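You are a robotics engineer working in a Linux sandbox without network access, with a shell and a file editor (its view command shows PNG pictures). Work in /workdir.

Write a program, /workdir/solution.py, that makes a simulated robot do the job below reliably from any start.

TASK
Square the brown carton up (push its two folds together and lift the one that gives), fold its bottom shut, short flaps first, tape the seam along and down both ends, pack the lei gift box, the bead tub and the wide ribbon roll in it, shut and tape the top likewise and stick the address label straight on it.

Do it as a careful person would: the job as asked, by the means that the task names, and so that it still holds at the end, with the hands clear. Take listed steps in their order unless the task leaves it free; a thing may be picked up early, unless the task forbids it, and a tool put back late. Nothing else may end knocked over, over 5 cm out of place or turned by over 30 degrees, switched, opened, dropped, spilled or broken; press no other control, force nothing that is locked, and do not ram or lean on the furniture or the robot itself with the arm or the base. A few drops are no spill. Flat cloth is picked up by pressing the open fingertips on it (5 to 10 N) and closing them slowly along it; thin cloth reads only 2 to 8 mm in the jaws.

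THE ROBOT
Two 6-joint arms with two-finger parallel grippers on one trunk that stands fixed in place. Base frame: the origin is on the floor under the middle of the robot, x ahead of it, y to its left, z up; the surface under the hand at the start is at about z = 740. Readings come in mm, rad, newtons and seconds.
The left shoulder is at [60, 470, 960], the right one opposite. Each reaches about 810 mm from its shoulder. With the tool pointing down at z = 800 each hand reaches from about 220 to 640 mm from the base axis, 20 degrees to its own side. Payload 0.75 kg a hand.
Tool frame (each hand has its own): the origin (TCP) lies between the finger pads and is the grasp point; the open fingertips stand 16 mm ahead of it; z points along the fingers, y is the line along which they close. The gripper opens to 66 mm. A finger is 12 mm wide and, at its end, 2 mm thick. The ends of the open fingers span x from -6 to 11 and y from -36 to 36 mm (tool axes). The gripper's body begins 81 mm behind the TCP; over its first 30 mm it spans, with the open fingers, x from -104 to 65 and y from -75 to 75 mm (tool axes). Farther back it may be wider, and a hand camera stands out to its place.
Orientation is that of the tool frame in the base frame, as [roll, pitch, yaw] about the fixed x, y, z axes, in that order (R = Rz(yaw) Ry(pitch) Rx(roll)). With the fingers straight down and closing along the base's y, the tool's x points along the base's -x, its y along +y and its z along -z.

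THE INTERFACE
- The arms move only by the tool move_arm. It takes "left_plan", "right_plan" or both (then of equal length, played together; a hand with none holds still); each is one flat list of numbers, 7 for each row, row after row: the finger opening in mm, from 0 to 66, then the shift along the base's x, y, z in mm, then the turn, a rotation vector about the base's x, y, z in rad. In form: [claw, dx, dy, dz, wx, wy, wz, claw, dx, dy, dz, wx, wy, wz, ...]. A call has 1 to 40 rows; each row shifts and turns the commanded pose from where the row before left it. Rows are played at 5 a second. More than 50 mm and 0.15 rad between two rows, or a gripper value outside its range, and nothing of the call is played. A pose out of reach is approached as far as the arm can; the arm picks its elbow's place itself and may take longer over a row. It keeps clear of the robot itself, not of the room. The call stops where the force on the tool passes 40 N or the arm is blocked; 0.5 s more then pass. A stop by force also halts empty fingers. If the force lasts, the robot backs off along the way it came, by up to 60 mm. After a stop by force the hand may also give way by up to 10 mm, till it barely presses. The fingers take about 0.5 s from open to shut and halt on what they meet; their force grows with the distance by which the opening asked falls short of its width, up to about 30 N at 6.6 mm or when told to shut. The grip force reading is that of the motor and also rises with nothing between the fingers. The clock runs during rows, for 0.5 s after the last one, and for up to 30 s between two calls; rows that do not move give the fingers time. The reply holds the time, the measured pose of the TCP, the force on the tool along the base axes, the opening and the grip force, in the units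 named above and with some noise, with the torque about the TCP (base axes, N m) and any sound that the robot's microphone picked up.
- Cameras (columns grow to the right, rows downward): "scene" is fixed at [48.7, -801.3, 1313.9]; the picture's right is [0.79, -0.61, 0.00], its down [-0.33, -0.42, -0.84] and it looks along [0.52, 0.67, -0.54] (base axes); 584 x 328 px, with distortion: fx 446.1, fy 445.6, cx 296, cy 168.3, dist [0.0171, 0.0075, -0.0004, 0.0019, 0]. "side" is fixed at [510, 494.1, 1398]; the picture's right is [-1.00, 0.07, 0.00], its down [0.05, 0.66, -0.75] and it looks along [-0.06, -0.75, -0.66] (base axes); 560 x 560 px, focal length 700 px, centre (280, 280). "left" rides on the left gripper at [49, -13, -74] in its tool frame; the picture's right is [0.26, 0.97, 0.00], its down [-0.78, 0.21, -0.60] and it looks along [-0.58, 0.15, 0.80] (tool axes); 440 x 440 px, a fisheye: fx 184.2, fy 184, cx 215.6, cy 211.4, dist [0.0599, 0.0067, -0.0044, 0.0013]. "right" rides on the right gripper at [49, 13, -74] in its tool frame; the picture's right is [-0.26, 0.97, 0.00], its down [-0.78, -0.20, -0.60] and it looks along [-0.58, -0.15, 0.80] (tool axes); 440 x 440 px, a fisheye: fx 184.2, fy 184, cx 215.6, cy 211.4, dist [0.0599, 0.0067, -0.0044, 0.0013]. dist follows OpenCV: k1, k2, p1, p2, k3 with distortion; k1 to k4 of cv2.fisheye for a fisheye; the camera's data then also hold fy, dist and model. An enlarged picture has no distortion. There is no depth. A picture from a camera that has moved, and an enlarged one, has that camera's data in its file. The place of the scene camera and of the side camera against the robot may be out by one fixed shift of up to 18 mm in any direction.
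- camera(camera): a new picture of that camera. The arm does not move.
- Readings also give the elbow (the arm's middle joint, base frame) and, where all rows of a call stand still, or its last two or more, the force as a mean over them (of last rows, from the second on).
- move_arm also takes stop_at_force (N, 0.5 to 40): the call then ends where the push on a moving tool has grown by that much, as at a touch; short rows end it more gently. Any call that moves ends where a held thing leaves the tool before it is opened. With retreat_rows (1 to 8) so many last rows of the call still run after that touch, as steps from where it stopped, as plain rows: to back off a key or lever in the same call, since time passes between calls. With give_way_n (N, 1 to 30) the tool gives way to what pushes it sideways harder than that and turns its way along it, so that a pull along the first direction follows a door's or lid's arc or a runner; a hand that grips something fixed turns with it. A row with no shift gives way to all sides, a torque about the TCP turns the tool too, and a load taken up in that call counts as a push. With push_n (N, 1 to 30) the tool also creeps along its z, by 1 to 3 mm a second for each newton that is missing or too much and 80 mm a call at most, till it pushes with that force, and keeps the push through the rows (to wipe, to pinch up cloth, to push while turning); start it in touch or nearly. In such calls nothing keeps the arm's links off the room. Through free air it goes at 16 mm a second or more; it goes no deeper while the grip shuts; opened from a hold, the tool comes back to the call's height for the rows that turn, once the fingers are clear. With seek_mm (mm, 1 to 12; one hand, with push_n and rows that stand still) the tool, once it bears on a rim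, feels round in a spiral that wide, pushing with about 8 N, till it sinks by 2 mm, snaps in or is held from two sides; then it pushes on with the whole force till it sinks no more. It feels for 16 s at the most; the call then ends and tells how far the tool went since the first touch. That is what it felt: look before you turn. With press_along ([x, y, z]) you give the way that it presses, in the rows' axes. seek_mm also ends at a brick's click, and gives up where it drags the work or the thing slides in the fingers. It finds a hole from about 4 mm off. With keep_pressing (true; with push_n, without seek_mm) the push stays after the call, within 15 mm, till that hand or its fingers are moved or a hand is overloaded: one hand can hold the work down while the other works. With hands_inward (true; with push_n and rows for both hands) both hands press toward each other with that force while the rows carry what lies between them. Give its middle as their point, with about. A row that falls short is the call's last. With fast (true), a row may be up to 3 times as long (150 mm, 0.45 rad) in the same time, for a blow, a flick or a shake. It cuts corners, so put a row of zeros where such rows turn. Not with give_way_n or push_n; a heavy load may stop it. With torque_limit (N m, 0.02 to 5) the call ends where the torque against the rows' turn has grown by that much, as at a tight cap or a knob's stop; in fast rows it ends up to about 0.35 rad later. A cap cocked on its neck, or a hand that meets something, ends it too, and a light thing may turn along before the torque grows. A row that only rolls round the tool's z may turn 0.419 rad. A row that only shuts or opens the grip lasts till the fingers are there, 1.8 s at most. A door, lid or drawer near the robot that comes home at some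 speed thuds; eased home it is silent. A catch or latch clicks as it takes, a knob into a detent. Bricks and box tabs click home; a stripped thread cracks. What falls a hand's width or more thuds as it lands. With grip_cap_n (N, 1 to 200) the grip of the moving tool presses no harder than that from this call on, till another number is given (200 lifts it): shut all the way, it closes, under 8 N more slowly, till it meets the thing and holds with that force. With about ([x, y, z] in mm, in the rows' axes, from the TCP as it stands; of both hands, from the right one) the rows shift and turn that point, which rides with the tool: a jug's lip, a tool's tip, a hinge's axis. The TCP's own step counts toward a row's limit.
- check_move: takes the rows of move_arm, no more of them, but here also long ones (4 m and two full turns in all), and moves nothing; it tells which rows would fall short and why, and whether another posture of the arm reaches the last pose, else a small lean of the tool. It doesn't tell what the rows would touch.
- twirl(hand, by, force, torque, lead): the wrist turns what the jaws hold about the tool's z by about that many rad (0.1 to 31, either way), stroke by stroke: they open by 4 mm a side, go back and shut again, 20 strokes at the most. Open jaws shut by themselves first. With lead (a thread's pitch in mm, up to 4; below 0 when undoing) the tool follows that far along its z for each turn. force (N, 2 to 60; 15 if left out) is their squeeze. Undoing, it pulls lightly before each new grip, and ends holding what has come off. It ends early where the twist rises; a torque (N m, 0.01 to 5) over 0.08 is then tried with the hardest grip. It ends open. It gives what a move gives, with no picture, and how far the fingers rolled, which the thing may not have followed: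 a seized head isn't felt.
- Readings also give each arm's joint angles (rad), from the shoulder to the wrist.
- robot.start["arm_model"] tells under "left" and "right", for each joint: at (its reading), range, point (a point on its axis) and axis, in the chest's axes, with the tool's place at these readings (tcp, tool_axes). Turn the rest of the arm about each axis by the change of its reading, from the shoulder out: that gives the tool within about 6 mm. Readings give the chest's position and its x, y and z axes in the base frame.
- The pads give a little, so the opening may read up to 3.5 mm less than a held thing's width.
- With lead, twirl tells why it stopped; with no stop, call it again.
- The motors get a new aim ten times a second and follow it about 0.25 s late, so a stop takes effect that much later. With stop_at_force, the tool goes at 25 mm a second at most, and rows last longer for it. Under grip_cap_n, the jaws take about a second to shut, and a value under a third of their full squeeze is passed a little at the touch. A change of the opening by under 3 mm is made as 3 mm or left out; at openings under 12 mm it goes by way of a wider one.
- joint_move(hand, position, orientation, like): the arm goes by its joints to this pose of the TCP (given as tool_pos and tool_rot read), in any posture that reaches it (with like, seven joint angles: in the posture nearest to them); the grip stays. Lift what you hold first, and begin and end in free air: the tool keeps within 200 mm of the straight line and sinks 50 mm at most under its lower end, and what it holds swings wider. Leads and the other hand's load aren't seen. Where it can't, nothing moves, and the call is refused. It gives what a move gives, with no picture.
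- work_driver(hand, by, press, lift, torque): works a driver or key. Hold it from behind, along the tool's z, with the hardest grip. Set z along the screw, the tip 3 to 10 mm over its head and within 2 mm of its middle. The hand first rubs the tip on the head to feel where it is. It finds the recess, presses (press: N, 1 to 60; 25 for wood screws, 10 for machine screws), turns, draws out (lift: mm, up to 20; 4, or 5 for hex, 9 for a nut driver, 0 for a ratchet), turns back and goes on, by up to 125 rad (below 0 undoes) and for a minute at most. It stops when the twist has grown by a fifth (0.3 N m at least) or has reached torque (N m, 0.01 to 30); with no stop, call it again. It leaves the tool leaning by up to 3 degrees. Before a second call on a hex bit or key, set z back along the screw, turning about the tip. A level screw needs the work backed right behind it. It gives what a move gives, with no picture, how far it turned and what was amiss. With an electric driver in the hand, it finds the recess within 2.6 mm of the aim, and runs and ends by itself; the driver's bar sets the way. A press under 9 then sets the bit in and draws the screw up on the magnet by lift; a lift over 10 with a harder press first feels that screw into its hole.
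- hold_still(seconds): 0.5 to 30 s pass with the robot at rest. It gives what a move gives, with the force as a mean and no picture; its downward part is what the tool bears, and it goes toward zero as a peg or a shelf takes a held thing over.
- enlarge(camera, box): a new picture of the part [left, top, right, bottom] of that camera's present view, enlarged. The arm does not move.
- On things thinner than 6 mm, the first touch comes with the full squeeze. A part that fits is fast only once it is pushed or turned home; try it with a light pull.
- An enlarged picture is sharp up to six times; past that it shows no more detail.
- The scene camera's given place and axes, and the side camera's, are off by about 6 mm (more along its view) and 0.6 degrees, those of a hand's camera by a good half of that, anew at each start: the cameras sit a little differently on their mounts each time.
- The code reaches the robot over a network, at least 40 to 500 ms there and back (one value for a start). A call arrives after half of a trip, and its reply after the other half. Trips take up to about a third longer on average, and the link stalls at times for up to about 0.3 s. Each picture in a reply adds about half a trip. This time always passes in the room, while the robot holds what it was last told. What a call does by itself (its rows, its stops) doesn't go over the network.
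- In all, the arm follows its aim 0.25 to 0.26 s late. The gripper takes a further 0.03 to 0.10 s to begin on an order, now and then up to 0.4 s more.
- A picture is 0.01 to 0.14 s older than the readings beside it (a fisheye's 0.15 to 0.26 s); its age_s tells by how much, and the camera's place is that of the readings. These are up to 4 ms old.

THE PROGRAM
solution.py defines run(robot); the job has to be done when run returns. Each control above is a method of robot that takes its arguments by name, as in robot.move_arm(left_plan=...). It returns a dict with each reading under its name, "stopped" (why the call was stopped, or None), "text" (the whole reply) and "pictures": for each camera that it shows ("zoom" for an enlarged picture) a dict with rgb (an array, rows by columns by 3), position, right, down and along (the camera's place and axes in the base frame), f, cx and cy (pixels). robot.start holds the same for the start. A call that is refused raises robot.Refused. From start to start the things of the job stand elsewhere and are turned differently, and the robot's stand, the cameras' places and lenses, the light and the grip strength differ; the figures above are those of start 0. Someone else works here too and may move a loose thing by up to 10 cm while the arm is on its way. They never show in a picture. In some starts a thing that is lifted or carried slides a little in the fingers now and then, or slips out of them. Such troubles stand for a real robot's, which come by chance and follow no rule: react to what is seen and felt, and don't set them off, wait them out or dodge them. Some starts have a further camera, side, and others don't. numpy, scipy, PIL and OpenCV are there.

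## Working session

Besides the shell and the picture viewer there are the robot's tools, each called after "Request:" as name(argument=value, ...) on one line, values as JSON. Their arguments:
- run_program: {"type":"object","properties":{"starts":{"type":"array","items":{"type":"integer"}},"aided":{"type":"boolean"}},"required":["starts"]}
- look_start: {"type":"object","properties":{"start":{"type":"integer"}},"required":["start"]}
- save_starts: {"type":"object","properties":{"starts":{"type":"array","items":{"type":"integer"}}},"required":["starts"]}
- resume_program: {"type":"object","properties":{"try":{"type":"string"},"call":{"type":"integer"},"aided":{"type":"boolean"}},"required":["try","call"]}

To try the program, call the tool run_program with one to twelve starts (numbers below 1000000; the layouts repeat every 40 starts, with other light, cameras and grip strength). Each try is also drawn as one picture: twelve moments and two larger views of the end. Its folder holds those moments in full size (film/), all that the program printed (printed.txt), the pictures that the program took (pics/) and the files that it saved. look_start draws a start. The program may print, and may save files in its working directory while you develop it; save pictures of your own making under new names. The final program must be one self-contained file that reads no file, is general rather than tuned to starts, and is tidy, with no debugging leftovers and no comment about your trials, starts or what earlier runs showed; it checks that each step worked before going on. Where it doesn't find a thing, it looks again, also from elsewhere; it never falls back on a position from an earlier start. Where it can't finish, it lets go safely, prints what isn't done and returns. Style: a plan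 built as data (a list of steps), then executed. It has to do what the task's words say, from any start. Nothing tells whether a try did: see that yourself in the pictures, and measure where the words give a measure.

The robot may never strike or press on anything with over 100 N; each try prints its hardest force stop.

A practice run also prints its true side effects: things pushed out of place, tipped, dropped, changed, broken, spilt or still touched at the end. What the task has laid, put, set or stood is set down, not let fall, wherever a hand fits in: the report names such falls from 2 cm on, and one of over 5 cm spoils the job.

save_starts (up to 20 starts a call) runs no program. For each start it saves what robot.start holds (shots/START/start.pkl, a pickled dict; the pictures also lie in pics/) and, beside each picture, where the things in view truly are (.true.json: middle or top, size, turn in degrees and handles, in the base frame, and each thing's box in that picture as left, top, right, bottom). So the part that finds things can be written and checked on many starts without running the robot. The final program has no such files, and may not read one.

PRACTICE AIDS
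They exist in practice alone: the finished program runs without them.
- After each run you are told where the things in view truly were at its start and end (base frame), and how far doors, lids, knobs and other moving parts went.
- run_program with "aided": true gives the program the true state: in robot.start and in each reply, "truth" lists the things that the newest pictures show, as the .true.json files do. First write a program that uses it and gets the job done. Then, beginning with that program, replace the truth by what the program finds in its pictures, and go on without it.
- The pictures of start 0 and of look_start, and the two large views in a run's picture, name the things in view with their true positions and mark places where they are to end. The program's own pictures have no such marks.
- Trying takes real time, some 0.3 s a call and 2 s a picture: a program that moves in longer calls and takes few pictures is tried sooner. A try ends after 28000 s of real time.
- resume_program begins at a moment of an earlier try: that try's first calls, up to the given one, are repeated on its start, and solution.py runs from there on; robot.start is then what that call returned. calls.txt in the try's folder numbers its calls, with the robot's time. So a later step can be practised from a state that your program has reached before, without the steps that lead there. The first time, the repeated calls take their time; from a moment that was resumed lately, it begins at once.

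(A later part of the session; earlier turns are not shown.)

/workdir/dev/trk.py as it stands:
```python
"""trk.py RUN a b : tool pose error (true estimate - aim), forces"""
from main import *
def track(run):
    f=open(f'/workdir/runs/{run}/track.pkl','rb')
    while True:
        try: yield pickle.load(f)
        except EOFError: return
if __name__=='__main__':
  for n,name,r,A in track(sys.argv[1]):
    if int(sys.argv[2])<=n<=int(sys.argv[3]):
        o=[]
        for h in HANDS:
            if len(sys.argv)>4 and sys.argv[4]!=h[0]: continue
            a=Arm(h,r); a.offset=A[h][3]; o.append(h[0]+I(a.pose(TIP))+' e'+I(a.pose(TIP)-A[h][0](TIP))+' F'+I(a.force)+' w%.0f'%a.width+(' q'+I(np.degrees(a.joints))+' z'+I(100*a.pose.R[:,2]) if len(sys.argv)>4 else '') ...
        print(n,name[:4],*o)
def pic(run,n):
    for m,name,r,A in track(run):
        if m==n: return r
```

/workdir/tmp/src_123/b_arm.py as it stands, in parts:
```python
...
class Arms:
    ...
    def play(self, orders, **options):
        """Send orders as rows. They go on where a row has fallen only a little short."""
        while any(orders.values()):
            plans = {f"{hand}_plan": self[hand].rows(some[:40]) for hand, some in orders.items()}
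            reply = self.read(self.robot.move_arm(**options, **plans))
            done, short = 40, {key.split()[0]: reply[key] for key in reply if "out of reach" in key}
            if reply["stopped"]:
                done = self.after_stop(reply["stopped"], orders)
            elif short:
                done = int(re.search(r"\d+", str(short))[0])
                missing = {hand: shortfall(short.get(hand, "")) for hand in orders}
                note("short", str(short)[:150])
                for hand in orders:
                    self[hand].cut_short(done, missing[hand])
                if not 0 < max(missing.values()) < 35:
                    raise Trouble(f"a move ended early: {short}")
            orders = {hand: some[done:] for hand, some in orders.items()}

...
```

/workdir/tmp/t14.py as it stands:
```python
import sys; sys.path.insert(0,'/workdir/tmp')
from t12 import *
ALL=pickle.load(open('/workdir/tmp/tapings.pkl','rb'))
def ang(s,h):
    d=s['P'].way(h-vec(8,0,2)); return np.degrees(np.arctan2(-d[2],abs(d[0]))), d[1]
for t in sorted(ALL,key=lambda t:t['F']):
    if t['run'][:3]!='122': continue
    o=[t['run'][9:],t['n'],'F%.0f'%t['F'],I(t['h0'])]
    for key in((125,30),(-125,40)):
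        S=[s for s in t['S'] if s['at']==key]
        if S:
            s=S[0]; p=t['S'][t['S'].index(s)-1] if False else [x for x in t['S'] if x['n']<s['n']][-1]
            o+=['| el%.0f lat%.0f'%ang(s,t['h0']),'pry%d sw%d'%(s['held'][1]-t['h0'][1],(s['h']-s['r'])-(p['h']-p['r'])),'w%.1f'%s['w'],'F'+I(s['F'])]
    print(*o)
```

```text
truly, parts that move: brown carton left bottom flap turns from 90 (shut) to 0 (open) degrees: 0 at the start, 0 to 154.5 on the way, 89.7 at the end; brown carton front bottom flap turns from 90 (shut) to 0 (open) degrees: 0 at the start, -17.7 to 90.5 on the way, 90 at the end; brown carton left wall turns from 90 (shut) to 0 (open) degrees: 2 at the start, 2 to 127.9 on the way, 88.3 at the end; brown carton back bottom flap turns from 90 (shut) to 0 (open) degrees: 0 at the start, -16.6 to 90.5 on the way, 90 at the end; brown carton back wall turns from 90 (shut) to 0 (open) degrees: 178 at the start, 52.1 to 178 on the way, 91.7 at the end; brown carton right bottom flap turns from 90 (shut) to 0 (open) degrees: -0 at the start, -0 to 156.6 on the way, 89.9 at the end; brown carton left top flap turns from 90 (shut) to 0 (open) degrees: 0 at the start, 0 to 155.2 on the way, 92.5 at the end; brown carton front top flap turns from 90 (shut) to 0 (open) degrees: 0 at the start, -88.5 to 90.4 on the way, 90.4 at the end

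start 30: the program ran to its end; ended at 2470 s after 1088 calls; force stops 0; side effects: none; picture: runs/123_start30/film.png
truly, at the start (base frame, mm): lei gift box middle [435.0, 68.0, 763.0], turned -166.0 degrees; brown carton inside top [423.0, -182.0, 818.0], turned -106.0 degrees; bead tub middle [460.0, 150.0, 767.0], turned -168.0 degrees; wide ribbon roll middle [380.0, 133.0, 764.0], turned -178.0 degrees; address label middle [611.0, 129.0, 815.0], turned -67.0 degrees; order tray middle [426.0, 107.0, 746.0], turned -168.0 degrees; brown carton back bottom flap middle [340.0, -314.0, 751.0], turned to 0.0 degrees (shut 90.0, open 0.0); brown carton front bottom flap middle [381.0, -170.0, 742.0], turned to 0.0 degrees (shut 90.0, open 0.0); brown carton back wall middle [425.0, -338.0, 751.0], turned to 178.0 degrees (shut 90.0, open 0.0); brown carton left bottom flap middle [394.0, -137.0, 748.0], turned to 0.0 degrees (shut 90.0, open 0.0); brown carton right bottom flap middle [334.0, -349.0, 744.0], turned to -0.0 degrees (shut 90.0, open 0.0); brown carton left wall middle [476.0, -160.0, 748.0], turned to 2.0 degrees (shut 90.0, open 0.0); brown carton right wall middle [415.0, -372.0, 744.0], turned to 2.0 degrees (shut 90.0, open 0.0); brown carton back top flap middle [511.0, -362.0, 751.0], turned to 0.0 degrees (shut 90.0, open 0.0); brown carton front top flap middle [552.0, -218.0, 742.0], turned to 0.0 degrees (shut 90.0, open 0.0); brown carton left top flap middle [558.0, -183.0, 748.0], turned to 0.0 degrees (shut 90.0, open 0.0)
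truly, at the end (base frame, mm): brown carton middle [432.0, -109.0, 792.0], turned -48.0 degrees; lei gift box middle [375.0, -160.0, 762.0], turned 43.0 degrees; brown carton inside top [375.0, -160.0, 748.0], turned -48.0 degrees; bead tub middle [355.0, -182.0, 804.0], turned 69.0 degrees; wide ribbon roll middle [395.0, -144.0, 801.0], turned 14.0 degrees; address label middle [389.0, -141.0, 845.0], turned -149.0 degrees; brown carton back top flap middle [348.0, -187.0, 843.0], turned to 90.5 degrees (shut 90.0, open 0.0); brown carton front top flap middle [404.0, -134.0, 843.0], turned to 90.6 degrees (shut 90.0, open 0.0); brown carton right top flap middle [425.0, -216.0, 836.0], turned to 94.8 degrees (shut 90.0, open 0.0); brown carton left top flap middle [327.0, -106.0, 836.0], turned to 95.0 degrees (shut 90.0, open 0.0); brown carton back wall middle [319.0, -213.0, 792.0], turned to 90.9 degrees (shut 90.0, open 0.0); brown carton right wall middle [451.0, -244.0, 792.0], turned to 89.1 degrees (shut 90.0, open 0.0); brown carton left wall middle [301.0, -78.0, 792.0], turned to 89.1 degrees (shut 90.0, open 0.0); brown carton back bottom flap middle [348.0, -187.0, 742.0], turned to 90.0 degrees (shut 90.0, open 0.0); brown carton right bottom flap middle [425.0, -216.0, 746.0], turned to 90.9 degrees (shut 90.0, open 0.0); brown carton left bottom flap middle [327.0, -106.0, 746.0], turned to 90.8 degrees (shut 90.0, open 0.0)
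truly, parts that move: brown carton back bottom flap turns from 90 (shut) to 0 (open) degrees: 0 at the start, -8.1 to 90.8 on the way, 90 at the end; brown carton front bottom flap turns from 90 (shut) to 0 (open) degrees: 0 at the start, -3.5 to 90.5 on the way, 90 at the end; brown carton back wall turns from 90 (shut) to 0 (open) degrees: 178 at the start, 50 to 178 on the way, 90.9 at the end; brown carton left bottom flap turns from 90 (shut) to 0 (open) degrees: 0 at the start, 0 to 156.9 on the way, 90.8 at the end; brown carton right bottom flap turns from 90 (shut) to 0 (open) degrees: -0 at the start, -0 to 157.8 on the way, 90.9 at the end; brown carton left wall turns from 90 (shut) to 0 (open) degrees: 2 at the start, 2 to 130 on the way, 89.1 at the end; brown carton right wall turns from 90 (shut) to 0 (open) degrees: 2 at the start, 2 to 130 on the way, 89.1 at the end; brown carton back top flap turns from 90 (shut) to 0 (open) degrees: 0 at the start, -20.5 to 90.6 on the way, 90.5 at the end

start 31: the program ran to its end; ended at 1916 s after 933 calls; force stops 1, the hardest at 40 N; side effects: none; picture: runs/123_start31/film.png
truly, at the start (base frame, mm): lei gift box middle [313.0, 196.0, 763.0], turned 79.0 degrees; brown carton inside top [454.0, -120.0, 818.0], turned -107.0 degrees; bead tub middle [376.0, 138.0, 767.0], turned 77.0 degrees; wide ribbon roll middle [395.0, 218.0, 764.0], turned 67.0 degrees; address label middle [555.0, 121.0, 815.0], turned -71.0 degrees; order tray middle [352.0, 187.0, 746.0], turned 77.0 degrees; brown carton front bottom flap middle [412.0, -107.0, 742.0], turned to 0.0 degrees (shut 90.0, open 0.0); brown carton left bottom flap middle [426.0, -74.0, 748.0], turned to 0.0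 degrees (shut 90.0, open 0.0); brown carton back bottom flap middle [367.0, -250.0, 751.0], turned to 0.0 degrees (shut 90.0, open 0.0); brown carton left wall middle [507.0, -100.0, 748.0], turned to 2.0 degrees (shut 90.0, open 0.0); brown carton back wall middle [452.0, -276.0, 751.0], turned to 178.0 degrees (shut 90.0, open 0.0); label feeder middle [580.0, 129.0, 777.0], turned -71.0 degrees; brown carton left top flap middle [588.0, -125.0, 748.0], turned to 0.0 degrees (shut 90.0, open 0.0); brown carton front top flap middle [581.0, -160.0, 742.0], turned to 0.0 degrees (shut 90.0, open 0.0); brown carton back top flap middle [536.0, -303.0, 751.0], turned to 0.0 degrees (shut 90.0, open 0.0); carton leaflet middle [730.0, -243.0, 873.0], turned -98.0 degrees
truly, at the end (base frame, mm): brown carton middle [421.0, -124.0, 792.0], turned -50.0 degrees; lei gift box middle [367.0, -170.0, 762.0], turned 40.0 degrees; brown carton inside top [362.0, -173.0, 748.0], turned -50.0 degrees; bead tub middle [341.0, -193.0, 804.0], turned -93.0 degrees; wide ribbon roll middle [389.0, -149.0, 801.0], turned 32.0 degrees; address label middle [389.0, -151.0, 845.0], turned -140.0 degrees; red tape gun middle [434.0, -510.0, 769.0], turned 1.0 degrees; brown carton right top flap middle [409.0, -232.0, 837.0], turned to 93.6 degrees (shut 90.0, open 0.0); order tray middle [352.0, 187.0, 746.0], turned 77.0 degrees; brown carton right wall middle [434.0, -261.0, 792.0], turned to 88.4 degrees (shut 90.0, open 0.0); brown carton back top flap middle [334.0, -201.0, 843.0], turned to 90.3 degrees (shut 90.0, open 0.0); brown carton back wall middle [305.0, -226.0, 792.0], turned to 91.6 degrees (shut 90.0, open 0.0); brown carton front top flap middle [391.0, -149.0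, 843.0], turned to 90.5 degrees (shut 90.0, open 0.0); label feeder middle [580.0, 129.0, 777.0], turned -71.0 degrees; brown carton back bottom flap middle [334.0, -201.0, 742.0], turned to 90.0 degrees (shut 90.0, open 0.0); brown carton left top flap middle [316.0, -118.0, 837.0], turned to 93.6 degrees (shut 90.0, open 0.0)
truly, parts that move: brown carton front bottom flap turns from 90 (shut) to 0 (open) degrees: 0 at the start, -4.2 to 90.5 on the way, 90 at the end; brown carton left bottom flap turns from 90 (shut) to 0 (open) degrees: 0 at the start, -0.1 to 155.4 on the way, 89.9 at the end; brown carton back bottom flap turns from 90 (shut) to 0 (open) degrees: 0 at the start, -10.7 to 90.5 on the way, 90 at the end; brown carton left wall turns from 90 (shut) to 0 (open) degrees: 2 at the start, 2 to 129 on the way, 88.4 at the end; brown carton back wall turns from 90 (shut) to 0 (open) degrees: 178 at the start, 51 to 178 on the way, 91.6 at the end; brown carton left top flap turns from 90 (shut) to 0 (open) degrees: 0 at the start, 0 to 156.2 on the way, 93.6 at the end; brown carton front top flap turns from 90 (shut) to 0 (open) degrees: 0 at the start, -88.8 to 90.6 on the way, 90.5 at the end; brown carton back top flap turns from 90 (shut) to 0 (open) degrees: 0 at the start, -20.6 to 90.5 on the way, 90.3 at the end

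start 32: the program ran to its end; ended at 1988 s after 884 calls; force stops 0; side effects: none; picture: runs/123_start32/film.png
truly, at the start (base frame, mm): brown carton middle [403.0, -147.0, 742.0], turned -89.0 degrees; lei gift box middle [415.0, 148.0, 763.0], turned -104.0 degrees; brown carton inside top [358.0, -148.0, 818.0], turned -89.0 degrees; bead tub middle [355.0, 209.0, 767.0], turned -106.0 degrees; wide ribbon roll middle [332.0, 131.0, 764.0], turned -116.0 degrees; address label middle [555.0, 154.0, 815.0], turned -100.0 degrees; order tray middle [377.0, 159.0, 746.0], turned -106.0 degrees; label feeder middle [580.0, 149.0, 777.0], turned -100.0 degrees; brown carton left bottom flap middle [317.0, -113.0, 748.0], turned to 0.0 degrees (shut 90.0, open 0.0); brown carton front bottom flap middle [314.0, -149.0, 742.0], turned to 0.0 degrees (shut 90.0, open 0.0); brown carton left wall middle [402.0, -111.0, 748.0], turned to 2.0 degrees (shut 90.0, open 0.0); brown carton left top flap middle [487.0, -109.0, 748.0], turned to 0.0 degrees (shut 90.0, open 0.0); brown carton back bottom flap middle [318.0, -298.0, 751.0], turned to 0.0 degrees (shut 90.0, open 0.0); brown carton back wall middle [406.0, -296.0, 751.0], turned to 178.0 degrees (shut 90.0, open 0.0); brown carton right bottom flap middle [322.0, -333.0, 744.0], turned to -0.0 degrees (shut 90.0, open 0.0); brown carton front top flap middle [492.0, -144.0, 742.0], turned to 0.0 degrees (shut 90.0, open 0.0)
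truly, at the end (base frame, mm): brown carton middle [437.0, -95.0, 792.0], turned -46.0 degrees; lei gift box middle [384.0, -150.0, 762.0], turned 44.0 degrees; brown carton inside top [381.0, -149.0, 748.0], turned -46.0 degrees; bead tub middle [362.0, -173.0, 804.0], turned 72.0 degrees; wide ribbon roll middle [403.0, -133.0, 801.0], turned -132.0 degrees; address label middle [401.0, -119.0, 845.0], turned -138.0 degrees; red tape gun middle [427.0, -477.0, 769.0], turned 7.0 degrees; order tray middle [377.0, 159.0, 746.0], turned -106.0 degrees; brown carton right top flap middle [433.0, -204.0, 836.0], turned to 94.6 degrees (shut 90.0, open 0.0); brown carton right wall middle [461.0, -230.0, 792.0], turned to 88.5 degrees (shut 90.0, open 0.0); brown carton back top flap middle [356.0, -178.0, 843.0], turned to 90.4 degrees (shut 90.0, open 0.0); brown carton back wall middle [329.0, -205.0, 792.0], turned to 91.5 degrees (shut 90.0, open 0.0); label feeder middle [576.0, 151.0, 777.0], turned -101.0 degrees; brown carton right bottom flap middle [433.0, -204.0, 746.0], turned to 90.2 degrees (shut 90.0, open 0.0); brown carton front top flap middle [409.0, -122.0, 843.0], turned to 90.6 degrees (shut 90.0, open 0.0); brown carton back bottom flap middle [356.0, -178.0, 742.0], turned to 90.0 degrees (shut 90.0, open 0.0)
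truly, parts that move: brown carton left bottom flap turns from 90 (shut) to 0 (open) degrees: 0 at the start, 0 to 155.5 on the way, 90 at the end; brown carton front bottom flap turns from 90 (shut) to 0 (open) degrees: 0 at the start, -4.3 to 90.5 on the way, 90 at the end; brown carton left wall turns from 90 (shut) to 0 (open) degrees: 2 at the start, 2 to 130.8 on the way, 88.5 at the end; brown carton left top flap turns from 90 (shut) to 0 (open) degrees: 0 at the start, 0 to 156.8 on the way, 97 at the end; brown carton back bottom flap turns from 90 (shut) to 0 (open) degrees: 0 at the start, -10.9 to 90.5 on the way, 90 at the end; brown carton back wall turns from 90 (shut) to 0 (open) degrees: 178 at the start, 49.2 to 178 on the way, 91.5 at the end; brown carton right bottom flap turns from 90 (shut) to 0 (open) degrees: -0 at the start, -0 to 156.6 on the way, 90.2 at the end; brown carton front top flap turns from 90 (shut) to 0 (open) degrees: 0 at the start, -89.5 to 90.7 on the way, 90.6 at the end

start 33: the program ran to its end; ended at 2211 s after 1001 calls; force stops 0; side effects: none; picture: runs/123_start33/film.png
truly, at the start (base frame, mm): brown carton middle [398.0, -125.0, 742.0], turned -65.0 degrees; lei gift box middle [408.0, 184.0, 763.0], turned -72.0 degrees; brown carton inside top [357.0, -144.0, 818.0], turned -65.0 degrees; bead tub middle [325.0, 204.0, 767.0], turned -74.0 degrees; wide ribbon roll middle [347.0, 125.0, 764.0], turned -84.0 degrees; address label middle [537.0, 118.0, 815.0], turned -89.0 degrees; order tray middle [370.0, 173.0, 746.0], turned -74.0 degrees; label feeder middle [563.0, 119.0, 777.0], turned -89.0 degrees; brown carton left top flap middle [461.0, -58.0, 748.0], turned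 to 0.0 degrees (shut 90.0, open 0.0); brown carton left bottom flap middle [306.0, -128.0, 748.0], turned to 0.0 degrees (shut 90.0, open 0.0); brown carton left wall middle [383.0, -93.0, 748.0], turned to 2.0 degrees (shut 90.0, open 0.0); brown carton front bottom flap middle [317.0, -162.0, 742.0], turned to 0.0 degrees (shut 90.0, open 0.0); brown carton front top flap middle [479.0, -88.0, 742.0], turned to 0.0 degrees (shut 90.0, open 0.0); brown carton back bottom flap middle [380.0, -298.0, 751.0], turned to 0.0 degrees (shut 90.0, open 0.0); brown carton back wall middle [461.0, -261.0, 751.0], turned to 178.0 degrees (shut 90.0, open 0.0); brown carton back top flap middle [541.0, -224.0, 751.0], turned to 0.0 degrees (shut 90.0, open 0.0)
truly, at the end (base frame, mm): brown carton middle [405.0, -133.0, 792.0], turned -47.0 degrees; lei gift box middle [353.0, -180.0, 762.0], turned -139.0 degrees; brown carton inside top [349.0, -186.0, 748.0], turned -47.0 degrees; bead tub middle [329.0, -207.0, 804.0], turned 103.0 degrees; wide ribbon roll middle [371.0, -166.0, 801.0], turned -85.0 degrees; address label middle [371.0, -158.0, 845.0], turned -138.0 degrees; red tape gun middle [437.0, -538.0, 769.0], turned -15.0 degrees; brown carton right top flap middle [400.0, -240.0, 836.0], turned to 94.9 degrees (shut 90.0, open 0.0); brown carton right wall middle [427.0, -267.0, 792.0], turned to 89.4 degrees (shut 90.0, open 0.0); order tray middle [370.0, 173.0, 746.0], turned -74.0 degrees; brown carton back top flap middle [322.0, -213.0, 843.0], turned to 90.4 degrees (shut 90.0, open 0.0); brown carton back wall middle [294.0, -239.0, 792.0], turned to 90.6 degrees (shut 90.0, open 0.0); brown carton front top flap middle [377.0, -159.0, 843.0], turned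 to 90.7 degrees (shut 90.0, open 0.0); label feeder middle [563.0, 119.0, 777.0], turned -89.0 degrees; brown carton back bottom flap middle [322.0, -213.0, 742.0], turned to 90.0 degrees (shut 90.0, open 0.0); brown carton left top flap middle [299.0, -132.0, 835.0], turned to 96.2 degrees (shut 90.0, open 0.0)
truly, parts that move: brown carton left top flap turns from 90 (shut) to 0 (open) degrees: 0 at the start, 0 to 155.6 on the way, 96.2 at the end; brown carton left bottom flap turns from 90 (shut) to 0 (open) degrees: 0 at the start, -0.3 to 154.4 on the way, 89.7 at the end; brown carton left wall turns from 90 (shut) to 0 (open) degrees: 2 at the start, 2 to 130.1 on the way, 89.4 at the end; brown carton front bottom flap turns from 90 (shut) to 0 (open) degrees: 0 at the start, -6.2 to 90.7 on the way, 90 at the end; brown carton front top flap turns from 90 (shut) to 0 (open) degrees: 0 at the start, -92 to 90.7 on the way, 90.7 at the end; brown carton back bottom flap turns from 90 (shut) to 0 (open) degrees: 0 at the start, -12 to 90.6 on the way, 90 at the end; brown carton back wall turns from 90 (shut) to 0 (open) degrees: 178 at the start, 49.9 to 178 on the way, 90.6 at the end; brown carton back top flap turns from 90 (shut) to 0 (open) degrees: 0 at the start, -21.4 to 90.6 on the way, 90.4 at the end

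start 34: the program ran to its end; ended at 2170 s after 945 calls; force stops 0; side effects: none; picture: runs/123_start34/film.png
truly, at the start (base frame, mm): brown carton middle [498.0, -142.0, 742.0], turned -99.0 degrees; lei gift box middle [413.0, 102.0, 763.0], turned -96.0 degrees; brown carton inside top [454.0, -135.0, 818.0], turned -99.0 degrees; bead tub middle [345.0, 154.0, 767.0], turned -98.0 degrees; wide ribbon roll middle [333.0, 73.0, 764.0], turned -108.0 degrees; address label middle [549.0, 131.0, 815.0], turned -112.0 degrees; brown carton back bottom flap middle [387.0, -276.0, 751.0], turned to 0.0 degrees (shut 90.0, open 0.0); order tray middle [373.0, 107.0, 746.0], turned -98.0 degrees; brown carton right bottom flap middle [386.0, -312.0, 744.0], turned to -0.0 degrees (shut 90.0, open 0.0); brown carton front bottom flap middle [410.0, -128.0, 742.0], turned to 0.0 degrees (shut 90.0, open 0.0); brown carton left bottom flap middle [419.0, -94.0, 748.0], turned to 0.0 degrees (shut 90.0, open 0.0); brown carton back wall middle [475.0, -290.0, 751.0], turned to 178.0 degrees (shut 90.0, open 0.0); brown carton right wall middle [469.0, -325.0, 744.0], turned to 2.0 degrees (shut 90.0, open 0.0); brown carton left wall middle [503.0, -107.0, 748.0], turned to 2.0 degrees (shut 90.0, open 0.0); brown carton back top flap middle [563.0, -303.0, 751.0], turned to 0.0 degrees (shut 90.0, open 0.0); label feeder middle [573.0, 121.0, 777.0], turned -112.0 degrees
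truly, at the end (base frame, mm): brown carton middle [423.0, -125.0, 792.0], turned -51.0 degrees; lei gift box middle [364.0, -176.0, 762.0], turned -140.0 degrees; brown carton inside top [363.0, -173.0, 748.0], turned -51.0 degrees; bead tub middle [346.0, -194.0, 804.0], turned 168.0 degrees; wide ribbon roll middle [386.0, -160.0, 801.0], turned -130.0 degrees; address label middle [388.0, -148.0, 845.0], turned -140.0 degrees; red tape gun middle [448.0, -478.0, 769.0], turned -12.0 degrees; brown carton right top flap middle [409.0, -232.0, 837.0], turned to 92.9 degrees (shut 90.0, open 0.0); brown carton right wall middle [434.0, -261.0, 792.0], turned to 89.1 degrees (shut 90.0, open 0.0); brown carton back top flap middle [334.0, -199.0, 843.0], turned to 90.4 degrees (shut 90.0, open 0.0); brown carton back wall middle [304.0, -223.0, 792.0], turned to 90.9 degrees (shut 90.0, open 0.0); order tray middle [373.0, 107.0, 746.0], turned -98.0 degrees; brown carton front top flap middle [393.0, -149.0, 843.0], turned to 90.5 degrees (shut 90.0, open 0.0); label feeder middle [573.0, 121.0, 777.0], turned -112.0 degrees; brown carton back bottom flap middle [334.0, -199.0, 742.0], turned to 90.0 degrees (shut 90.0, open 0.0); brown carton left top flap middle [318.0, -116.0, 837.0], turned to 93.4 degrees (shut 90.0, open 0.0)
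truly, parts that move: brown carton back bottom flap turns from 90 (shut) to 0 (open) degrees: 0 at the start, -6.1 to 90.6 on the way, 90 at the end; brown carton right bottom flap turns from 90 (shut) to 0 (open) degrees: -0 at the start, -0.9 to 156.2 on the way, 90.4 at the end; brown carton front bottom flap turns from 90 (shut) to 0 (open) degrees: 0 at the start, -3.1 to 90.5 on the way, 90 at the end; brown carton left bottom flap turns from 90 (shut) to 0 (open) degrees: 0 at the start, 0 to 155 on the way, 89.7 at the end; brown carton back wall turns from 90 (shut) to 0 (open) degrees: 178 at the start, 49.7 to 178 on the way, 90.9 at the end; brown carton right wall turns from 90 (shut) to 0 (open) degrees: 2 at the start, 2 to 130.3 on the way, 89.1 at the end; brown carton left wall turns from 90 (shut) to 0 (open) degrees: 2 at the start, 2 to 130.3 on the way, 89.1 at the end; brown carton back top flap turns from 90 (shut) to 0 (open) degrees: 0 at the start, -21.2 to 90.5 on the way, 90.4 at the end

start 35: the program ran to its end; ended at 2185 s after 1068 calls; force stops 0; side effects: none; picture: runs/123_start35/film.png
truly, at the start (base frame, mm): brown carton middle [391.0, -14.0, 742.0], turned -101.0 degrees; lei gift box middle [336.0, 267.0, 763.0], turned 73.0 degrees; brown carton inside top [348.0, -6.0, 818.0], turned -101.0 degrees; bead tub middle [393.0, 203.0, 767.0], turned 71.0 degrees; wide ribbon roll middle [420.0, 280.0, 764.0], turned 61.0 degrees; address label middle [554.0, 129.0, 815.0], turned -71.0 degrees; order tray middle [374.0, 254.0, 746.0], turned 71.0 degrees; brown carton left bottom flap middle [315.0, 37.0, 748.0], turned to 0.0 degrees (shut 90.0, open 0.0); brown carton front bottom flap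 middle [304.0, 3.0, 742.0], turned to 0.0 degrees (shut 90.0, open 0.0); brown carton left wall middle [398.0, 21.0, 748.0], turned to 2.0 degrees (shut 90.0, open 0.0); label feeder middle [579.0, 138.0, 777.0], turned -71.0 degrees; brown carton back bottom flap middle [276.0, -144.0, 751.0], turned to 0.0 degrees (shut 90.0, open 0.0); brown carton back wall middle [363.0, -161.0, 751.0], turned to 178.0 degrees (shut 90.0, open 0.0); brown carton left top flap middle [481.0, 5.0, 748.0], turned to 0.0 degrees (shut 90.0, open 0.0); brown carton right bottom flap middle [273.0, -180.0, 744.0], turned to -0.0 degrees (shut 90.0, open 0.0); brown carton right wall middle [356.0, -196.0, 744.0], turned to 2.0 degrees (shut 90.0, open 0.0)
truly, at the end (base frame, mm): brown carton middle [417.0, -147.0, 792.0], turned -49.0 degrees; lei gift box middle [362.0, -198.0, 762.0], turned 42.0 degrees; brown carton inside top [359.0, -197.0, 748.0], turned -49.0 degrees; bead tub middle [338.0, -219.0, 804.0], turned -98.0 degrees; wide ribbon roll middle [385.0, -181.0, 801.0], turned -47.0 degrees; address label middle [386.0, -175.0, 845.0], turned -139.0 degrees; red tape gun middle [445.0, -457.0, 769.0], turned -8.0 degrees; order tray middle [374.0, 254.0, 746.0], turned 71.0 degrees; brown carton right top flap middle [408.0, -257.0, 838.0], turned to 92.3 degrees (shut 90.0, open 0.0); brown carton right wall middle [434.0, -284.0, 792.0], turned to 87.5 degrees (shut 90.0, open 0.0); brown carton back top flap middle [334.0, -227.0, 843.0], turned to 90.3 degrees (shut 90.0, open 0.0); brown carton back wall middle [305.0, -252.0, 792.0], turned to 92.5 degrees (shut 90.0, open 0.0); brown carton front top flap middle [388.0, -172.0, 843.0], turned to 90.4 degrees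 (shut 90.0, open 0.0); label feeder middle [579.0, 138.0, 777.0], turned -71.0 degrees; brown carton back bottom flap middle [334.0, -227.0, 742.0], turned to 90.0 degrees (shut 90.0, open 0.0); brown carton left top flap middle [314.0, -143.0, 836.0], turned to 94.0 degrees (shut 90.0, open 0.0)
truly, parts that move: brown carton left bottom flap turns from 90 (shut) to 0 (open) degrees: 0 at the start, 0 to 152.5 on the way, 89.7 at the end; brown carton front bottom flap turns from 90 (shut) to 0 (open) degrees: 0 at the start, -6.5 to 90.4 on the way, 90 at the end; brown carton left wall turns from 90 (shut) to 0 (open) degrees: 2 at the start, 2 to 127.1 on the way, 87.5 at the end; brown carton back bottom flap turns from 90 (shut) to 0 (open) degrees: 0 at the start, -11.6 to 90.4 on the way, 90 at the end; brown carton back wall turns from 90 (shut) to 0 (open) degrees: 178 at the start, 52.9 to 178 on the way, 92.5 at the end; brown carton left top flap turns from 90 (shut) to 0 (open) degrees: 0 at the start, 0 to 156.5 on the way, 94 at the end; brown carton right bottom flap turns from 90 (shut) to 0 (open) degrees: -0 at the start, -0 to 154.1 on the way, 89.7 at the end; brown carton right wall turns from 90 (shut) to 0 (open) degrees: 2 at the start, 2 to 127.1 on the way, 87.5 at the end
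```

```bash
cd /workdir; grep "TROUBLE\|STOP\|END\|ABORT\|GAVE\|CRASH\|SOUND" runs/123_*/log.txt | sed 's/runs.123_start//;s/.log.txt//;s/; the commanded pose is now the measured one//;s/a move ended early: //' | cut -c1-230
```

```text
10:181 TROUBLE the carton does not slide ['square:439', 'bring:324'] 
10:311 STOP stopped in row 4 (left hand): the held thing left the tool
10:724 STOP stopped in row 14 (right hand): the held thing left the tool
10:938 END t2199 16:19
15:655 STOP stopped in row 11 (right hand): the held thing left the tool
15:786 TROUBLE the gun has slid in the fingers ['tape:907', 'roll:870'] 
15:908 STOP stopped in row 1 (right hand): the force on the tool passed its limit at 40 N (the readings are from after the
15:909 TROUBLE stopped in row 1 (right hand): the force on the tool passed its limit at 40 N (the readings are from after the stop) ['tape:912', 'lay_gun_down:818', 'release_gun:754', 'move:212', 'play:221', 'after_stop:243'] 
15:977 END t2353 16:23
20:240 STOP stopped in row 3 (left hand): the held thing left the tool
20:404 TROUBLE the tape has a gap ['tape:914'] 
20:523 TROUBLE the tape has a gap ['tape:914'] 
20:606 TROUBLE the gun has slid in the fingers ['tape:907', 'roll:870'] 
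20:730 TROUBLE the tape has a gap ['tape:914'] 
20:812 TROUBLE the gun has slid in the fingers ['tape:907', 'roll:870'] 
20:1175 STOP stopped in row 12 (right hand): the held thing left the tool
20:1207 TROUBLE {'left': "row 1 (row 1: the arm would meet the robot's body; short by 9.0 mm and 0.14 rad)"} ['fold_far_flap:591', 'bend:574', 'move:212', 'play:229'] 
20:1304 TROUBLE the roller is not on the carton ['tape:907', 'roll:872'] 
20:1450 TROUBLE the label is still on its backing ['take_label:956'] 
20:1451 ABORT
25:242 STOP stopped in row 11 (right hand): the held thing left the tool
25:624 STOP stopped in row 10 (right hand): the held thing left the tool
25:625 STOP stopped in row 5 (left hand): the held thing left the tool
25:833 END t1852 16:11
27:243 STOP stopped in row 11 (right hand): the held thing left the tool
27:521 TROUBLE the gift box was not where it had been ['pack:722', 'transfer:669', 'confirm:311'] 
27:648 STOP stopped in row 14 (right hand): the held thing left the tool
27:856 END t1799 16:12
30:402 TROUBLE the gun has slid in the fingers ['tape:907', 'roll:870'] 
30:477 TROUBLE the gun has slid in the fingers ['tape:907', 'roll:870'] 
30:556 TROUBLE the flap is not in the fingers ['spread_flaps:585', 'ready:329', 'bring:322', 'slide:295', 'pinch:157'] 
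30:572 TROUBLE the flap is not in the fingers ['spread_flaps:585', 'ready:329', 'bring:322', 'slide:295', 'pinch:157'] 
30:589 TROUBLE the flap is not in the fingers ['spread_flaps:585', 'ready:329', 'bring:322', 'slide:295', 'pinch:157'] 
30:605 TROUBLE the flap is not in the fingers ['spread_flaps:585', 'ready:329', 'bring:322', 'slide:295', 'pinch:157'] 
30:817 STOP stopped in row 8 (right hand): the held thing left the tool
30:818 STOP stopped in row 5 (left hand): the held thing left the tool
30:896 STOP stopped in row 5 (right hand): the held thing left the tool
30:897 TROUBLE stopped in row 5 (right hand): the held thing left the tool ['tape:902', 'travel:298', 'move:212', 'play:221', 'after_stop:243'] 
30:1087 TROUBLE the label does not lie straight ['press_label:992'] 
30:1088 ABORT
31:129 STOP stopped in row 14 (right hand): the force on the tool passed its limit at 40 N (the readings are from after th
31:130 TROUBLE stopped in row 14 (right hand): the force on the tool passed its limit at 40 N (the readings are from after the stop) ['square:440', 'prise:409', 'move:212', 'play:221', 'after_stop:243'] 
31:253 STOP stopped in row 9 (right hand): the held thing left the tool
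31:671 STOP stopped in row 9 (right hand): the held thing left the tool
31:734 STOP stopped in row 7 (right hand): the held thing left the tool
31:735 TROUBLE stopped in row 7 (right hand): the held thing left the tool ['tape:901', 'take_gun:801', 'move:212', 'play:221', 'after_stop:243'] 
31:933 END t1916 16:13
32:244 STOP stopped in row 11 (right hand): the held thing left the tool
32:522 TROUBLE the gift box was not where it had been ['pack:722', 'transfer:669', 'confirm:311'] 
32:660 STOP stopped in row 14 (right hand): the held thing left the tool
32:884 END t1988 16:15
33:243 STOP stopped in row 11 (right hand): the held thing left the tool
33:397 TROUBLE the gun has slid in the fingers ['tape:907', 'roll:870'] 
33:628 TROUBLE the gift box is not in the fingers ['pack:722', 'transfer:677'] 
33:653 TROUBLE the gift box was not where it had been ['pack:722', 'transfer:669', 'confirm:311'] 
33:786 STOP stopped in row 11 (right hand): the held thing left the tool
33:1001 END t2211 16:21
34:228 STOP stopped in row 9 (right hand): the held thing left the tool
34:383 TROUBLE the tape has a gap ['tape:914'] 
34:945 END t2170 16:20
35:307 SOUND thud
35:307 STOP stopped in row 28 (right hand): the held thing left the tool
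35:308 TROUBLE stopped in row 28 (right hand): the held thing left the tool ['tape:902', 'travel:298', 'move:212', 'play:221', 'after_stop:243'] 
35:720 STOP stopped in row 15 (right hand): the held thing left the tool
35:875 TROUBLE the gun has slid in the fingers ['tape:907', 'roll:870'] 
35:1068 END t2185 16:22
8:149 TROUBLE {'left': "row 1 (row 1: the arm would meet the robot's body; short by 36.0 mm and 0.0 rad)"} ['square:443', 'overbend:421', 'move:212', 'play:229'] 
8:410 TROUBLE the tape has a gap ['tape:914'] 
8:430 STOP stopped in row 8 (right hand): the held thing left the tool
8:435 TROUBLE the gun is not in the hand ['tape:901', 'take_gun:803', 'gun_in_hand:410'] 
8:724 TROUBLE the ribbon roll is not to be seen ['pack:722', 'transfer:669', 'confirm:308', 'seek:325'] 
8:757 TROUBLE the ribbon roll is not to be seen ['pack:722', 'transfer:669', 'confirm:308', 'seek:325'] 
8:790 TROUBLE the ribbon roll is not to be seen ['pack:722', 'transfer:669', 'confirm:308', 'seek:325'] 
8:823 TROUBLE the ribbon roll is not to be seen ['pack:722', 'transfer:669', 'confirm:308', 'seek:325'] 
8:857 TROUBLE the ribbon roll is not to be seen ['pack:722', 'transfer:669', 'confirm:308', 'seek:325'] 
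8:858 ABORT
```

```bash
cd /workdir && python3 tmp/t12.py 123 | cut -c1-130 | head -40; sed -i "s/!='122'/!=sys.argv[1]/" tmp/t14.py; python3 tmp/t14.py 123 | cut -c1-150; grep -h " tape (" runs/123_*/log.txt | cut -c1-110
```

```text
3 20 546 F20 n15 6/3 5/-2 8/-4 22/-6 37/-5
3 20 428 F20 n19 0/-3 5/-4 -2/-4 -1/1 0/-3 1/-1 2/-1 5/-3 9/-3
3 20 1279 F20 n6 9/-2 17/7
3 20 313 F20 n17 1/-4 6/-1 -2/2 -2/2 -3/-1 1/-3 1/-2 2/-1 7/-5
3 20 843 F20 n20 2/-4 2/0 1/1 0/0 0/-3 -1/1 0/0 4/-3 5/0
3 20 753 F20 n15 9/0 16/-4 22/-2 31/-6 56/-17
3 20 637 F20 n18 0/-2 5/-2 -2/-2 -2/2 -1/-2 1/-2 0/1 -3/4 -1/1
3 20 1335 F20 n19 0/-4 5/-2 -2/-1 -1/0 -3/2 0/-1 1/0 0/-1 0/1
3 30 315 F23 n21 9/2 10/-1 9/-4 11/1 10/1 16/-3 21/-5 54/-5 62/-9
3 30 943 F23 n20 -6/-1 -3/-3 -11/0 -9/-2 -6/-5 -2/0 -1/-2 -4/0 -5/1
3 30 434 F23 n12 3/-3 27/-4 39/-6
3 31 323 F27 n19 -8/-6 -5/-1 -7/-4 -7/-1 -5/-1 -3/-2 -1/-1 -2/0 2/-2
3 31 780 F27 n20 7/-1 6/3 3/-3 1/0 0/-1 0/1 0/1 2/-4 -1/3
3 34 410 F29 n18 -1/-1 1/-1 -1/-3 2/2 1/1 4/-1 5/-2 5/0 9/-3
3 34 294 F30 n17 -1/-1 0/-4 -1/-5 -1/1 -1/-1 1/1 1/1 4/-3 8/-2
3 34 802 F30 n19 0/-1 12/0 -3/-2 -2/2 -3/0 1/-2 2/-3 5/-7 5/-2
3 35 907 F30 n22 2/-3 14/1 8/1 13/-1 12/2 13/-1 18/-2 38/-3 64/-2
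3 10 791 F31 n20 1/-1 11/-3 0/-1 0/-1 1/-1 1/0 3/-2 4/-3 5/-2
3 33 317 F31 n19 5/-4 5/-2 2/-4 12/-4 15/-5 27/-5 26/-1 72/-10 89/-20
3 35 359 F31 n19 6/-3 6/1 -3/5 0/-1 2/-5 3/2 5/-2 12/-7 14/-2
3 35 785 F31 n22 6/-6 21/-2 3/1 6/1 6/-1 4/0 6/-2 10/-7 74/-8
3 10 382 F31 n18 0/-4 -1/3 -5/2 -1/-2 -1/-2 -1/0 1/0 7/3 8/1
3 33 848 F32 n22 0/-4 14/-1 0/-1 2/0 3/-2 3/-1 2/-1 6/-6 26/-6
3 32 737 F32 n21 -1/-1 12/-7 5/1 5/1 5/-2 2/3 3/0 3/-1 38/-3
3 32 313 F32 n17 1/-1 4/-1 7/-2 7/-3 6/1 3/1 4/-1 9/-5 12/-4
3 15 726 F32 n15 7/-6 11/-3 6/-3 19/-6 25/-5 63/-29
3 25 690 F32 n18 0/-5 -4/0 -9/5 -9/0 -2/-7 -2/1 -1/1 2/-4 4/-3
3 33 429 F32 n17 1/-6 5/-1 -2/3 0/0 1/-2 -2/3 3/-2 8/-6 8/1
3 8 320 F32 n17 -1/-2 0/0 -2/-1 0/0 0/-2 -2/2 -3/1 0/-4 3/-4
3 27 313 F32 n18 1/0 4/-1 1/1 2/1 2/-2 2/-1 4/-2 8/-6 8/1
3 15 817 F32 n20 2/-6 9/-2 -1/0 -1/-1 -1/-2 1/1 1/1 -2/3 -2/0
3 25 313 F32 n17 -1/-6 -3/2 -3/-1 -5/0 -4/-1 -2/-1 0/-2 2/-3 2/0
3 15 308 F33 n19 0/-2 4/-3 0/0 -1/0 -2/2 3/-2 3/-4 10/3 9/0
3 27 721 F33 n17 3/-1 5/-2 1/2 4/-2 3/1 3/-2 2/-3 1/1 -1/1
3 8 468 F33 n18 -1/-1 -1/2 -2/0 -2/2 -1/-2 0/0 -1/-1 1/-2 5/-4
{'name': 'red tape gun', 'centre': [555.0, -364.0, 904.0], 'size': [307.0, 125.0, 58.0], 'yaw': 135.0, 'tilt': 89, 'foot_top_z': [
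20 546 F20 (139,31,135) | el21 lat1 pry-24 sw-2 w23.7 F(6,1,-7)
20 428 F20 (131,32,139) | el21 lat1 pry-17 sw2 w23.1 F(5,0,-7) | el20 lat1 pry12 sw3 w22.8 F(-8,1,-5)
20 1279 F20 (139,32,135) | el21 lat0 pry-26 sw3 w23.7 F(6,1,-7)
20 313 F20 (128,31,142) | el21 lat0 pry-7 sw4 w22.6 F(5,0,-7) | el19 lat1 pry6 sw1 w22.1 F(-9,3,-6)
20 843 F20 (126,31,142) | el21 lat2 pry-8 sw2 w22.8 F(7,0,-7) | el20 lat1 pry15 sw3 w22.8 F(-11,3,-6)
20 753 F20 (139,32,135) | el21 lat0 pry-24 sw-2 w23.7 F(5,0,-7)
20 637 F20 (125,32,145) | el21 lat2 pry-9 sw3 w22.5 F(6,1,-7) | el22 lat1 pry18 sw-3 w23.0 F(-6,0,-3)
20 1335 F20 (127,31,140) | el21 lat2 pry-16 sw4 w23.1 F(6,0,-7) | el22 lat2 pry17 sw0 w22.9 F(-8,2,-6)
30 315 F23 (146,34,131) | el21 lat0 pry-21 sw2 w23.1 F(7,1,-7) | el20 lat1 pry32 sw11 w23.9 F(-10,4,-6)
30 943 F23 (139,33,136) | el21 lat0 pry-17 sw1 w23.0 F(6,1,-7) | el22 lat3 pry14 sw-2 w22.8 F(-9,2,-6)
30 434 F23 (135,33,135) | el20 lat-1 pry-21 sw8 w23.5 F(6,1,-7)
31 323 F27 (133,33,140) | el21 lat2 pry-13 sw2 w22.4 F(6,0,-7) | el20 lat3 pry9 sw0 w22.0 F(-8,1,-5)
31 780 F27 (124,33,146) | el21 lat1 pry-14 sw2 w22.4 F(8,1,-7) | el22 lat3 pry6 sw1 w22.0 F(-11,3,-6)
34 410 F29 (146,30,137) | el22 lat0 pry-11 sw2 w22.3 F(7,1,-7) | el19 lat3 pry9 sw0 w22.0 F(-13,4,-6)
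34 294 F30 (139,33,137) | el21 lat2 pry-8 sw-1 w22.0 F(10,2,-7) | el20 lat4 pry4 sw2 w22.0 F(-14,3,-5)
34 802 F30 (139,32,133) | el21 lat1 pry-6 sw4 w22.0 F(10,3,-7) | el24 lat6 pry6 sw2 w22.0 F(-13,3,-6)
35 907 F30 (143,30,133) | el21 lat1 pry-14 sw12 w22.4 F(5,0,-7) | el21 lat0 pry20 sw16 w22.7 F(-6,2,-6)
10 791 F31 (136,33,137) | el21 lat-0 pry-9 sw5 w22.2 F(8,2,-7) | el22 lat4 pry6 sw0 w22.0 F(-11,3,-6)
33 317 F31 (147,27,135) | el21 lat1 pry-10 sw-1 w22.3 F(6,0,-7) | el19 lat-1 pry13 sw7 w21.8 F(-10,4,-6)
35 359 F31 (137,32,139) | el21 lat-0 pry0 sw2 w22.0 F(8,1,-7) | el20 lat4 pry9 sw7 w22.2 F(-12,3,-6)
35 785 F31 (142,32,136) | el21 lat1 pry-10 sw7 w22.2 F(10,3,-7) | el23 lat2 pry6 sw4 w22.0 F(-8,2,-5)
10 382 F31 (123,33,144) | el21 lat2 pry-4 sw3 w22.0 F(6,0,-7) | el21 lat3 pry12 sw6 w22.2 F(-9,1,-5)
33 848 F32 (144,31,133) | el22 lat0 pry-6 sw17 w22.3 F(7,0,-7) | el21 lat4 pry7 sw3 w21.8 F(-11,2,-6)
32 737 F32 (139,33,136) | el21 lat2 pry-9 sw7 w22.1 F(9,2,-7) | el22 lat4 pry5 sw0 w22.0 F(-8,0,-3)
32 313 F32 (142,31,135) | el21 lat2 pry-5 sw2 w22.0 F(7,1,-7) | el20 lat2 pry11 sw4 w22.2 F(-9,2,-6)
15 726 F32 (148,28,133) | el22 lat2 pry-14 sw2 w22.2 F(8,1,-7)
25 690 F32 (118,33,152) | el21 lat2 pry-9 sw-2 w21.9 F(7,0,-7) | el30 lat4 pry10 sw3 w22.2 F(-9,0,-3)
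33 429 F32 (138,32,134) | el21 lat2 pry-7 sw2 w22.1 F(7,0,-7) | el20 lat3 pry7 sw5 w22.0 F(-13,4,-6)
8 320 F32 (130,32,142) | el21 lat0 pry-2 sw1 w22.0 F(7,0,-7) | el20 lat6 pry5 sw2 w22.0 F(-13,4,-5)
27 313 F32 (127,31,144) | el21 lat2 pry1 sw2 w21.8 F(7,0,-7) | el20 lat5 pry10 sw3 w22.1 F(-14,4,-5)
15 817 F32 (130,32,139) | el22 lat2 pry-8 sw7 w22.2 F(7,1,-8) | el22 lat3 pry3 sw-3 w22.0 F(-9,1,-5)
25 313 F32 (128,33,145) | el22 lat2 pry-8 sw0 w21.9 F(7,0,-7) | el20 lat3 pry7 sw1 w21.9 F(-12,4,-6)
15 308 F33 (139,29,136) | el22 lat2 pry0 sw2 w22.0 F(7,0,-7) | el19 lat1 pry12 sw7 w22.0 F(-10,3,-5)
27 721 F33 (128,32,146) | el22 lat1 pry-2 sw0 w21.8 F(11,4,-7) | el22 lat4 pry2 sw-1 w21.8 F(-7,0,-2)
8 468 F33 (132,31,140) | el21 lat3 pry-2 sw2 w22.0 F(7,1,-7) | el20 lat3 pry9 sw1 w22.3 F(-10,2,-6)
475    tape (45,33,32,43,54,62,69,75,79,81,85,94,82,100,108,97,98,119,119,81)
891    tape (59,53,54,58,65,71,76,80,83,86,87,90,99,98,90,88,81,116,114,78)
404    tape (54,52,55,62,69,76,81,85,87,89,95,99,99,101,93,98,93,111,104,73)
804    tape (59,70,71,77,77,78,82,89,94,98,98,98,98,101,0,1,72,107,82,68)
922    tape (49,63,67,73,76,78,82,88,94,97,98,100,101,101,100,100,99,102,88,68)
404    tape (39,31,35,49,59,73,82,85,89,90,92,98,111,120,5,0,0,125,93,87)
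416    tape (42,32,37,50,65,71,76,88,93,92,97,95,112,121,3,-2,11,124,92,87)
523    tape (45,37,36,49,62,71,79,85,90,88,92,109,116,124,99,8,-1,124,107,87)
535    tape (35,33,39,53,64,69,78,87,91,98,101,103,114,122,113,18,0,123,92,89)
624    tape (40,35,39,49,66,72,82,87,89,93,95,96,114,124,109,28,0,119,86,88)
730    tape (20,18,29,47,64,76,77,85,90,99,109,113,118,122,109,11,1,119,109,88)
742    tape (7,25,40,62,74,79,87,91,92,96,98,93,96,113,85,1,7,109,86,77)
830    tape (45,28,33,45,62,73,77,89,88,90,92,92,117,130,109,7,3,117,106,84)
942    tape (34,24,30,42,59,70,78,85,87,89,92,113,121,128,96,89,91,117,119,88)
1322    tape (0,-2,-2,-2,1,-2,2,0,0,6,14,28,30,118,-4,-3,0,116,86,75)
1432    tape (35,31,44,57,70,83,87,93,91,93,95,92,112,122,59,55,55,115,82,77)
404    tape (65,54,48,46,53,62,71,80,85,88,103,109,118,116,108,113,113,121,84,83)
784    tape (51,48,48,54,65,75,82,87,90,93,97,96,105,114,78,75,71,119,93,83)
406    tape (39,31,33,42,51,63,71,87,106,120,133,115,124,127,103,100,93,121,112,96)
811    tape (34,39,50,61,70,77,82,85,86,88,90,97,117,126,59,54,54,113,91,78)
421    tape (61,45,36,41,51,62,69,72,82,96,113,108,115,117,115,109,15,121,115,86)
495    tape (58,34,32,42,52,65,70,76,82,91,105,114,123,116,118,114,28,120,84,84)
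1043    tape (58,41,38,44,56,70,83,89,92,95,108,113,120,116,113,110,106,115,87,82)
420    tape (61,48,43,43,49,56,65,71,76,80,84,98,106,109,119,113,111,124,95,87)
879    tape (45,38,41,50,60,68,75,79,82,85,86,86,92,103,89,81,77,115,83,79)
404    tape (47,46,39,37,41,49,56,64,71,77,79,81,93,120,110,107,105,113,80,83)
837    tape (26,26,31,42,54,65,73,81,84,88,89,89,110,112,71,66,59,120,79,80)
416    tape (53,35,28,33,40,49,60,68,82,102,113,120,120,115,-1,-2,-1,123,106,84)
518    tape (54,41,34,35,41,50,60,69,73,81,108,117,125,125,112,111,107,121,94,83)
953    tape (69,56,51,54,60,66,73,80,83,86,87,104,120,122,100,97,94,115,81,76)
383    tape (87,72,67,68,70,73,77,84,91,94,97,98,95,113,0,-3,-2,123,85,87)
395    tape (86,72,67,70,73,78,82,89,97,99,103,106,103,118,-2,-3,-1,109,83,87)
505    tape (88,74,70,70,76,77,79,85,91,94,97,95,99,115,115,113,109,85,79,86)
897    tape (68,65,63,69,76,83,88,94,97,99,100,98,100,114,94,92,86,111,86,88)
454    tape (42,44,37,36,42,52,60,68,76,93,106,121,119,120,108,108,107,114,116,83)
894    tape (54,56,54,56,63,69,75,79,84,85,88,104,116,120,94,0,39,116,113,74)
1013    tape (48,55,55,59,68,72,76,82,86,87,88,104,119,119,102,100,42,114,74,74)
410    tape (57,57,48,44,47,55,62,72,79,91,106,119,119,117,91,-2,-2,118,115,115)
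422    tape (60,57,50,46,51,61,70,78,85,91,98,106,116,120,83,1,-1,117,114,83)
457    tape (51,59,51,46,51,61,68,76,81,84,89,105,115,121,48,2,0,117,119,86)
559    tape (47,48,40,39,45,57,66,77,89,101,107,110,114,121,113,113,112,122,120,91)
```

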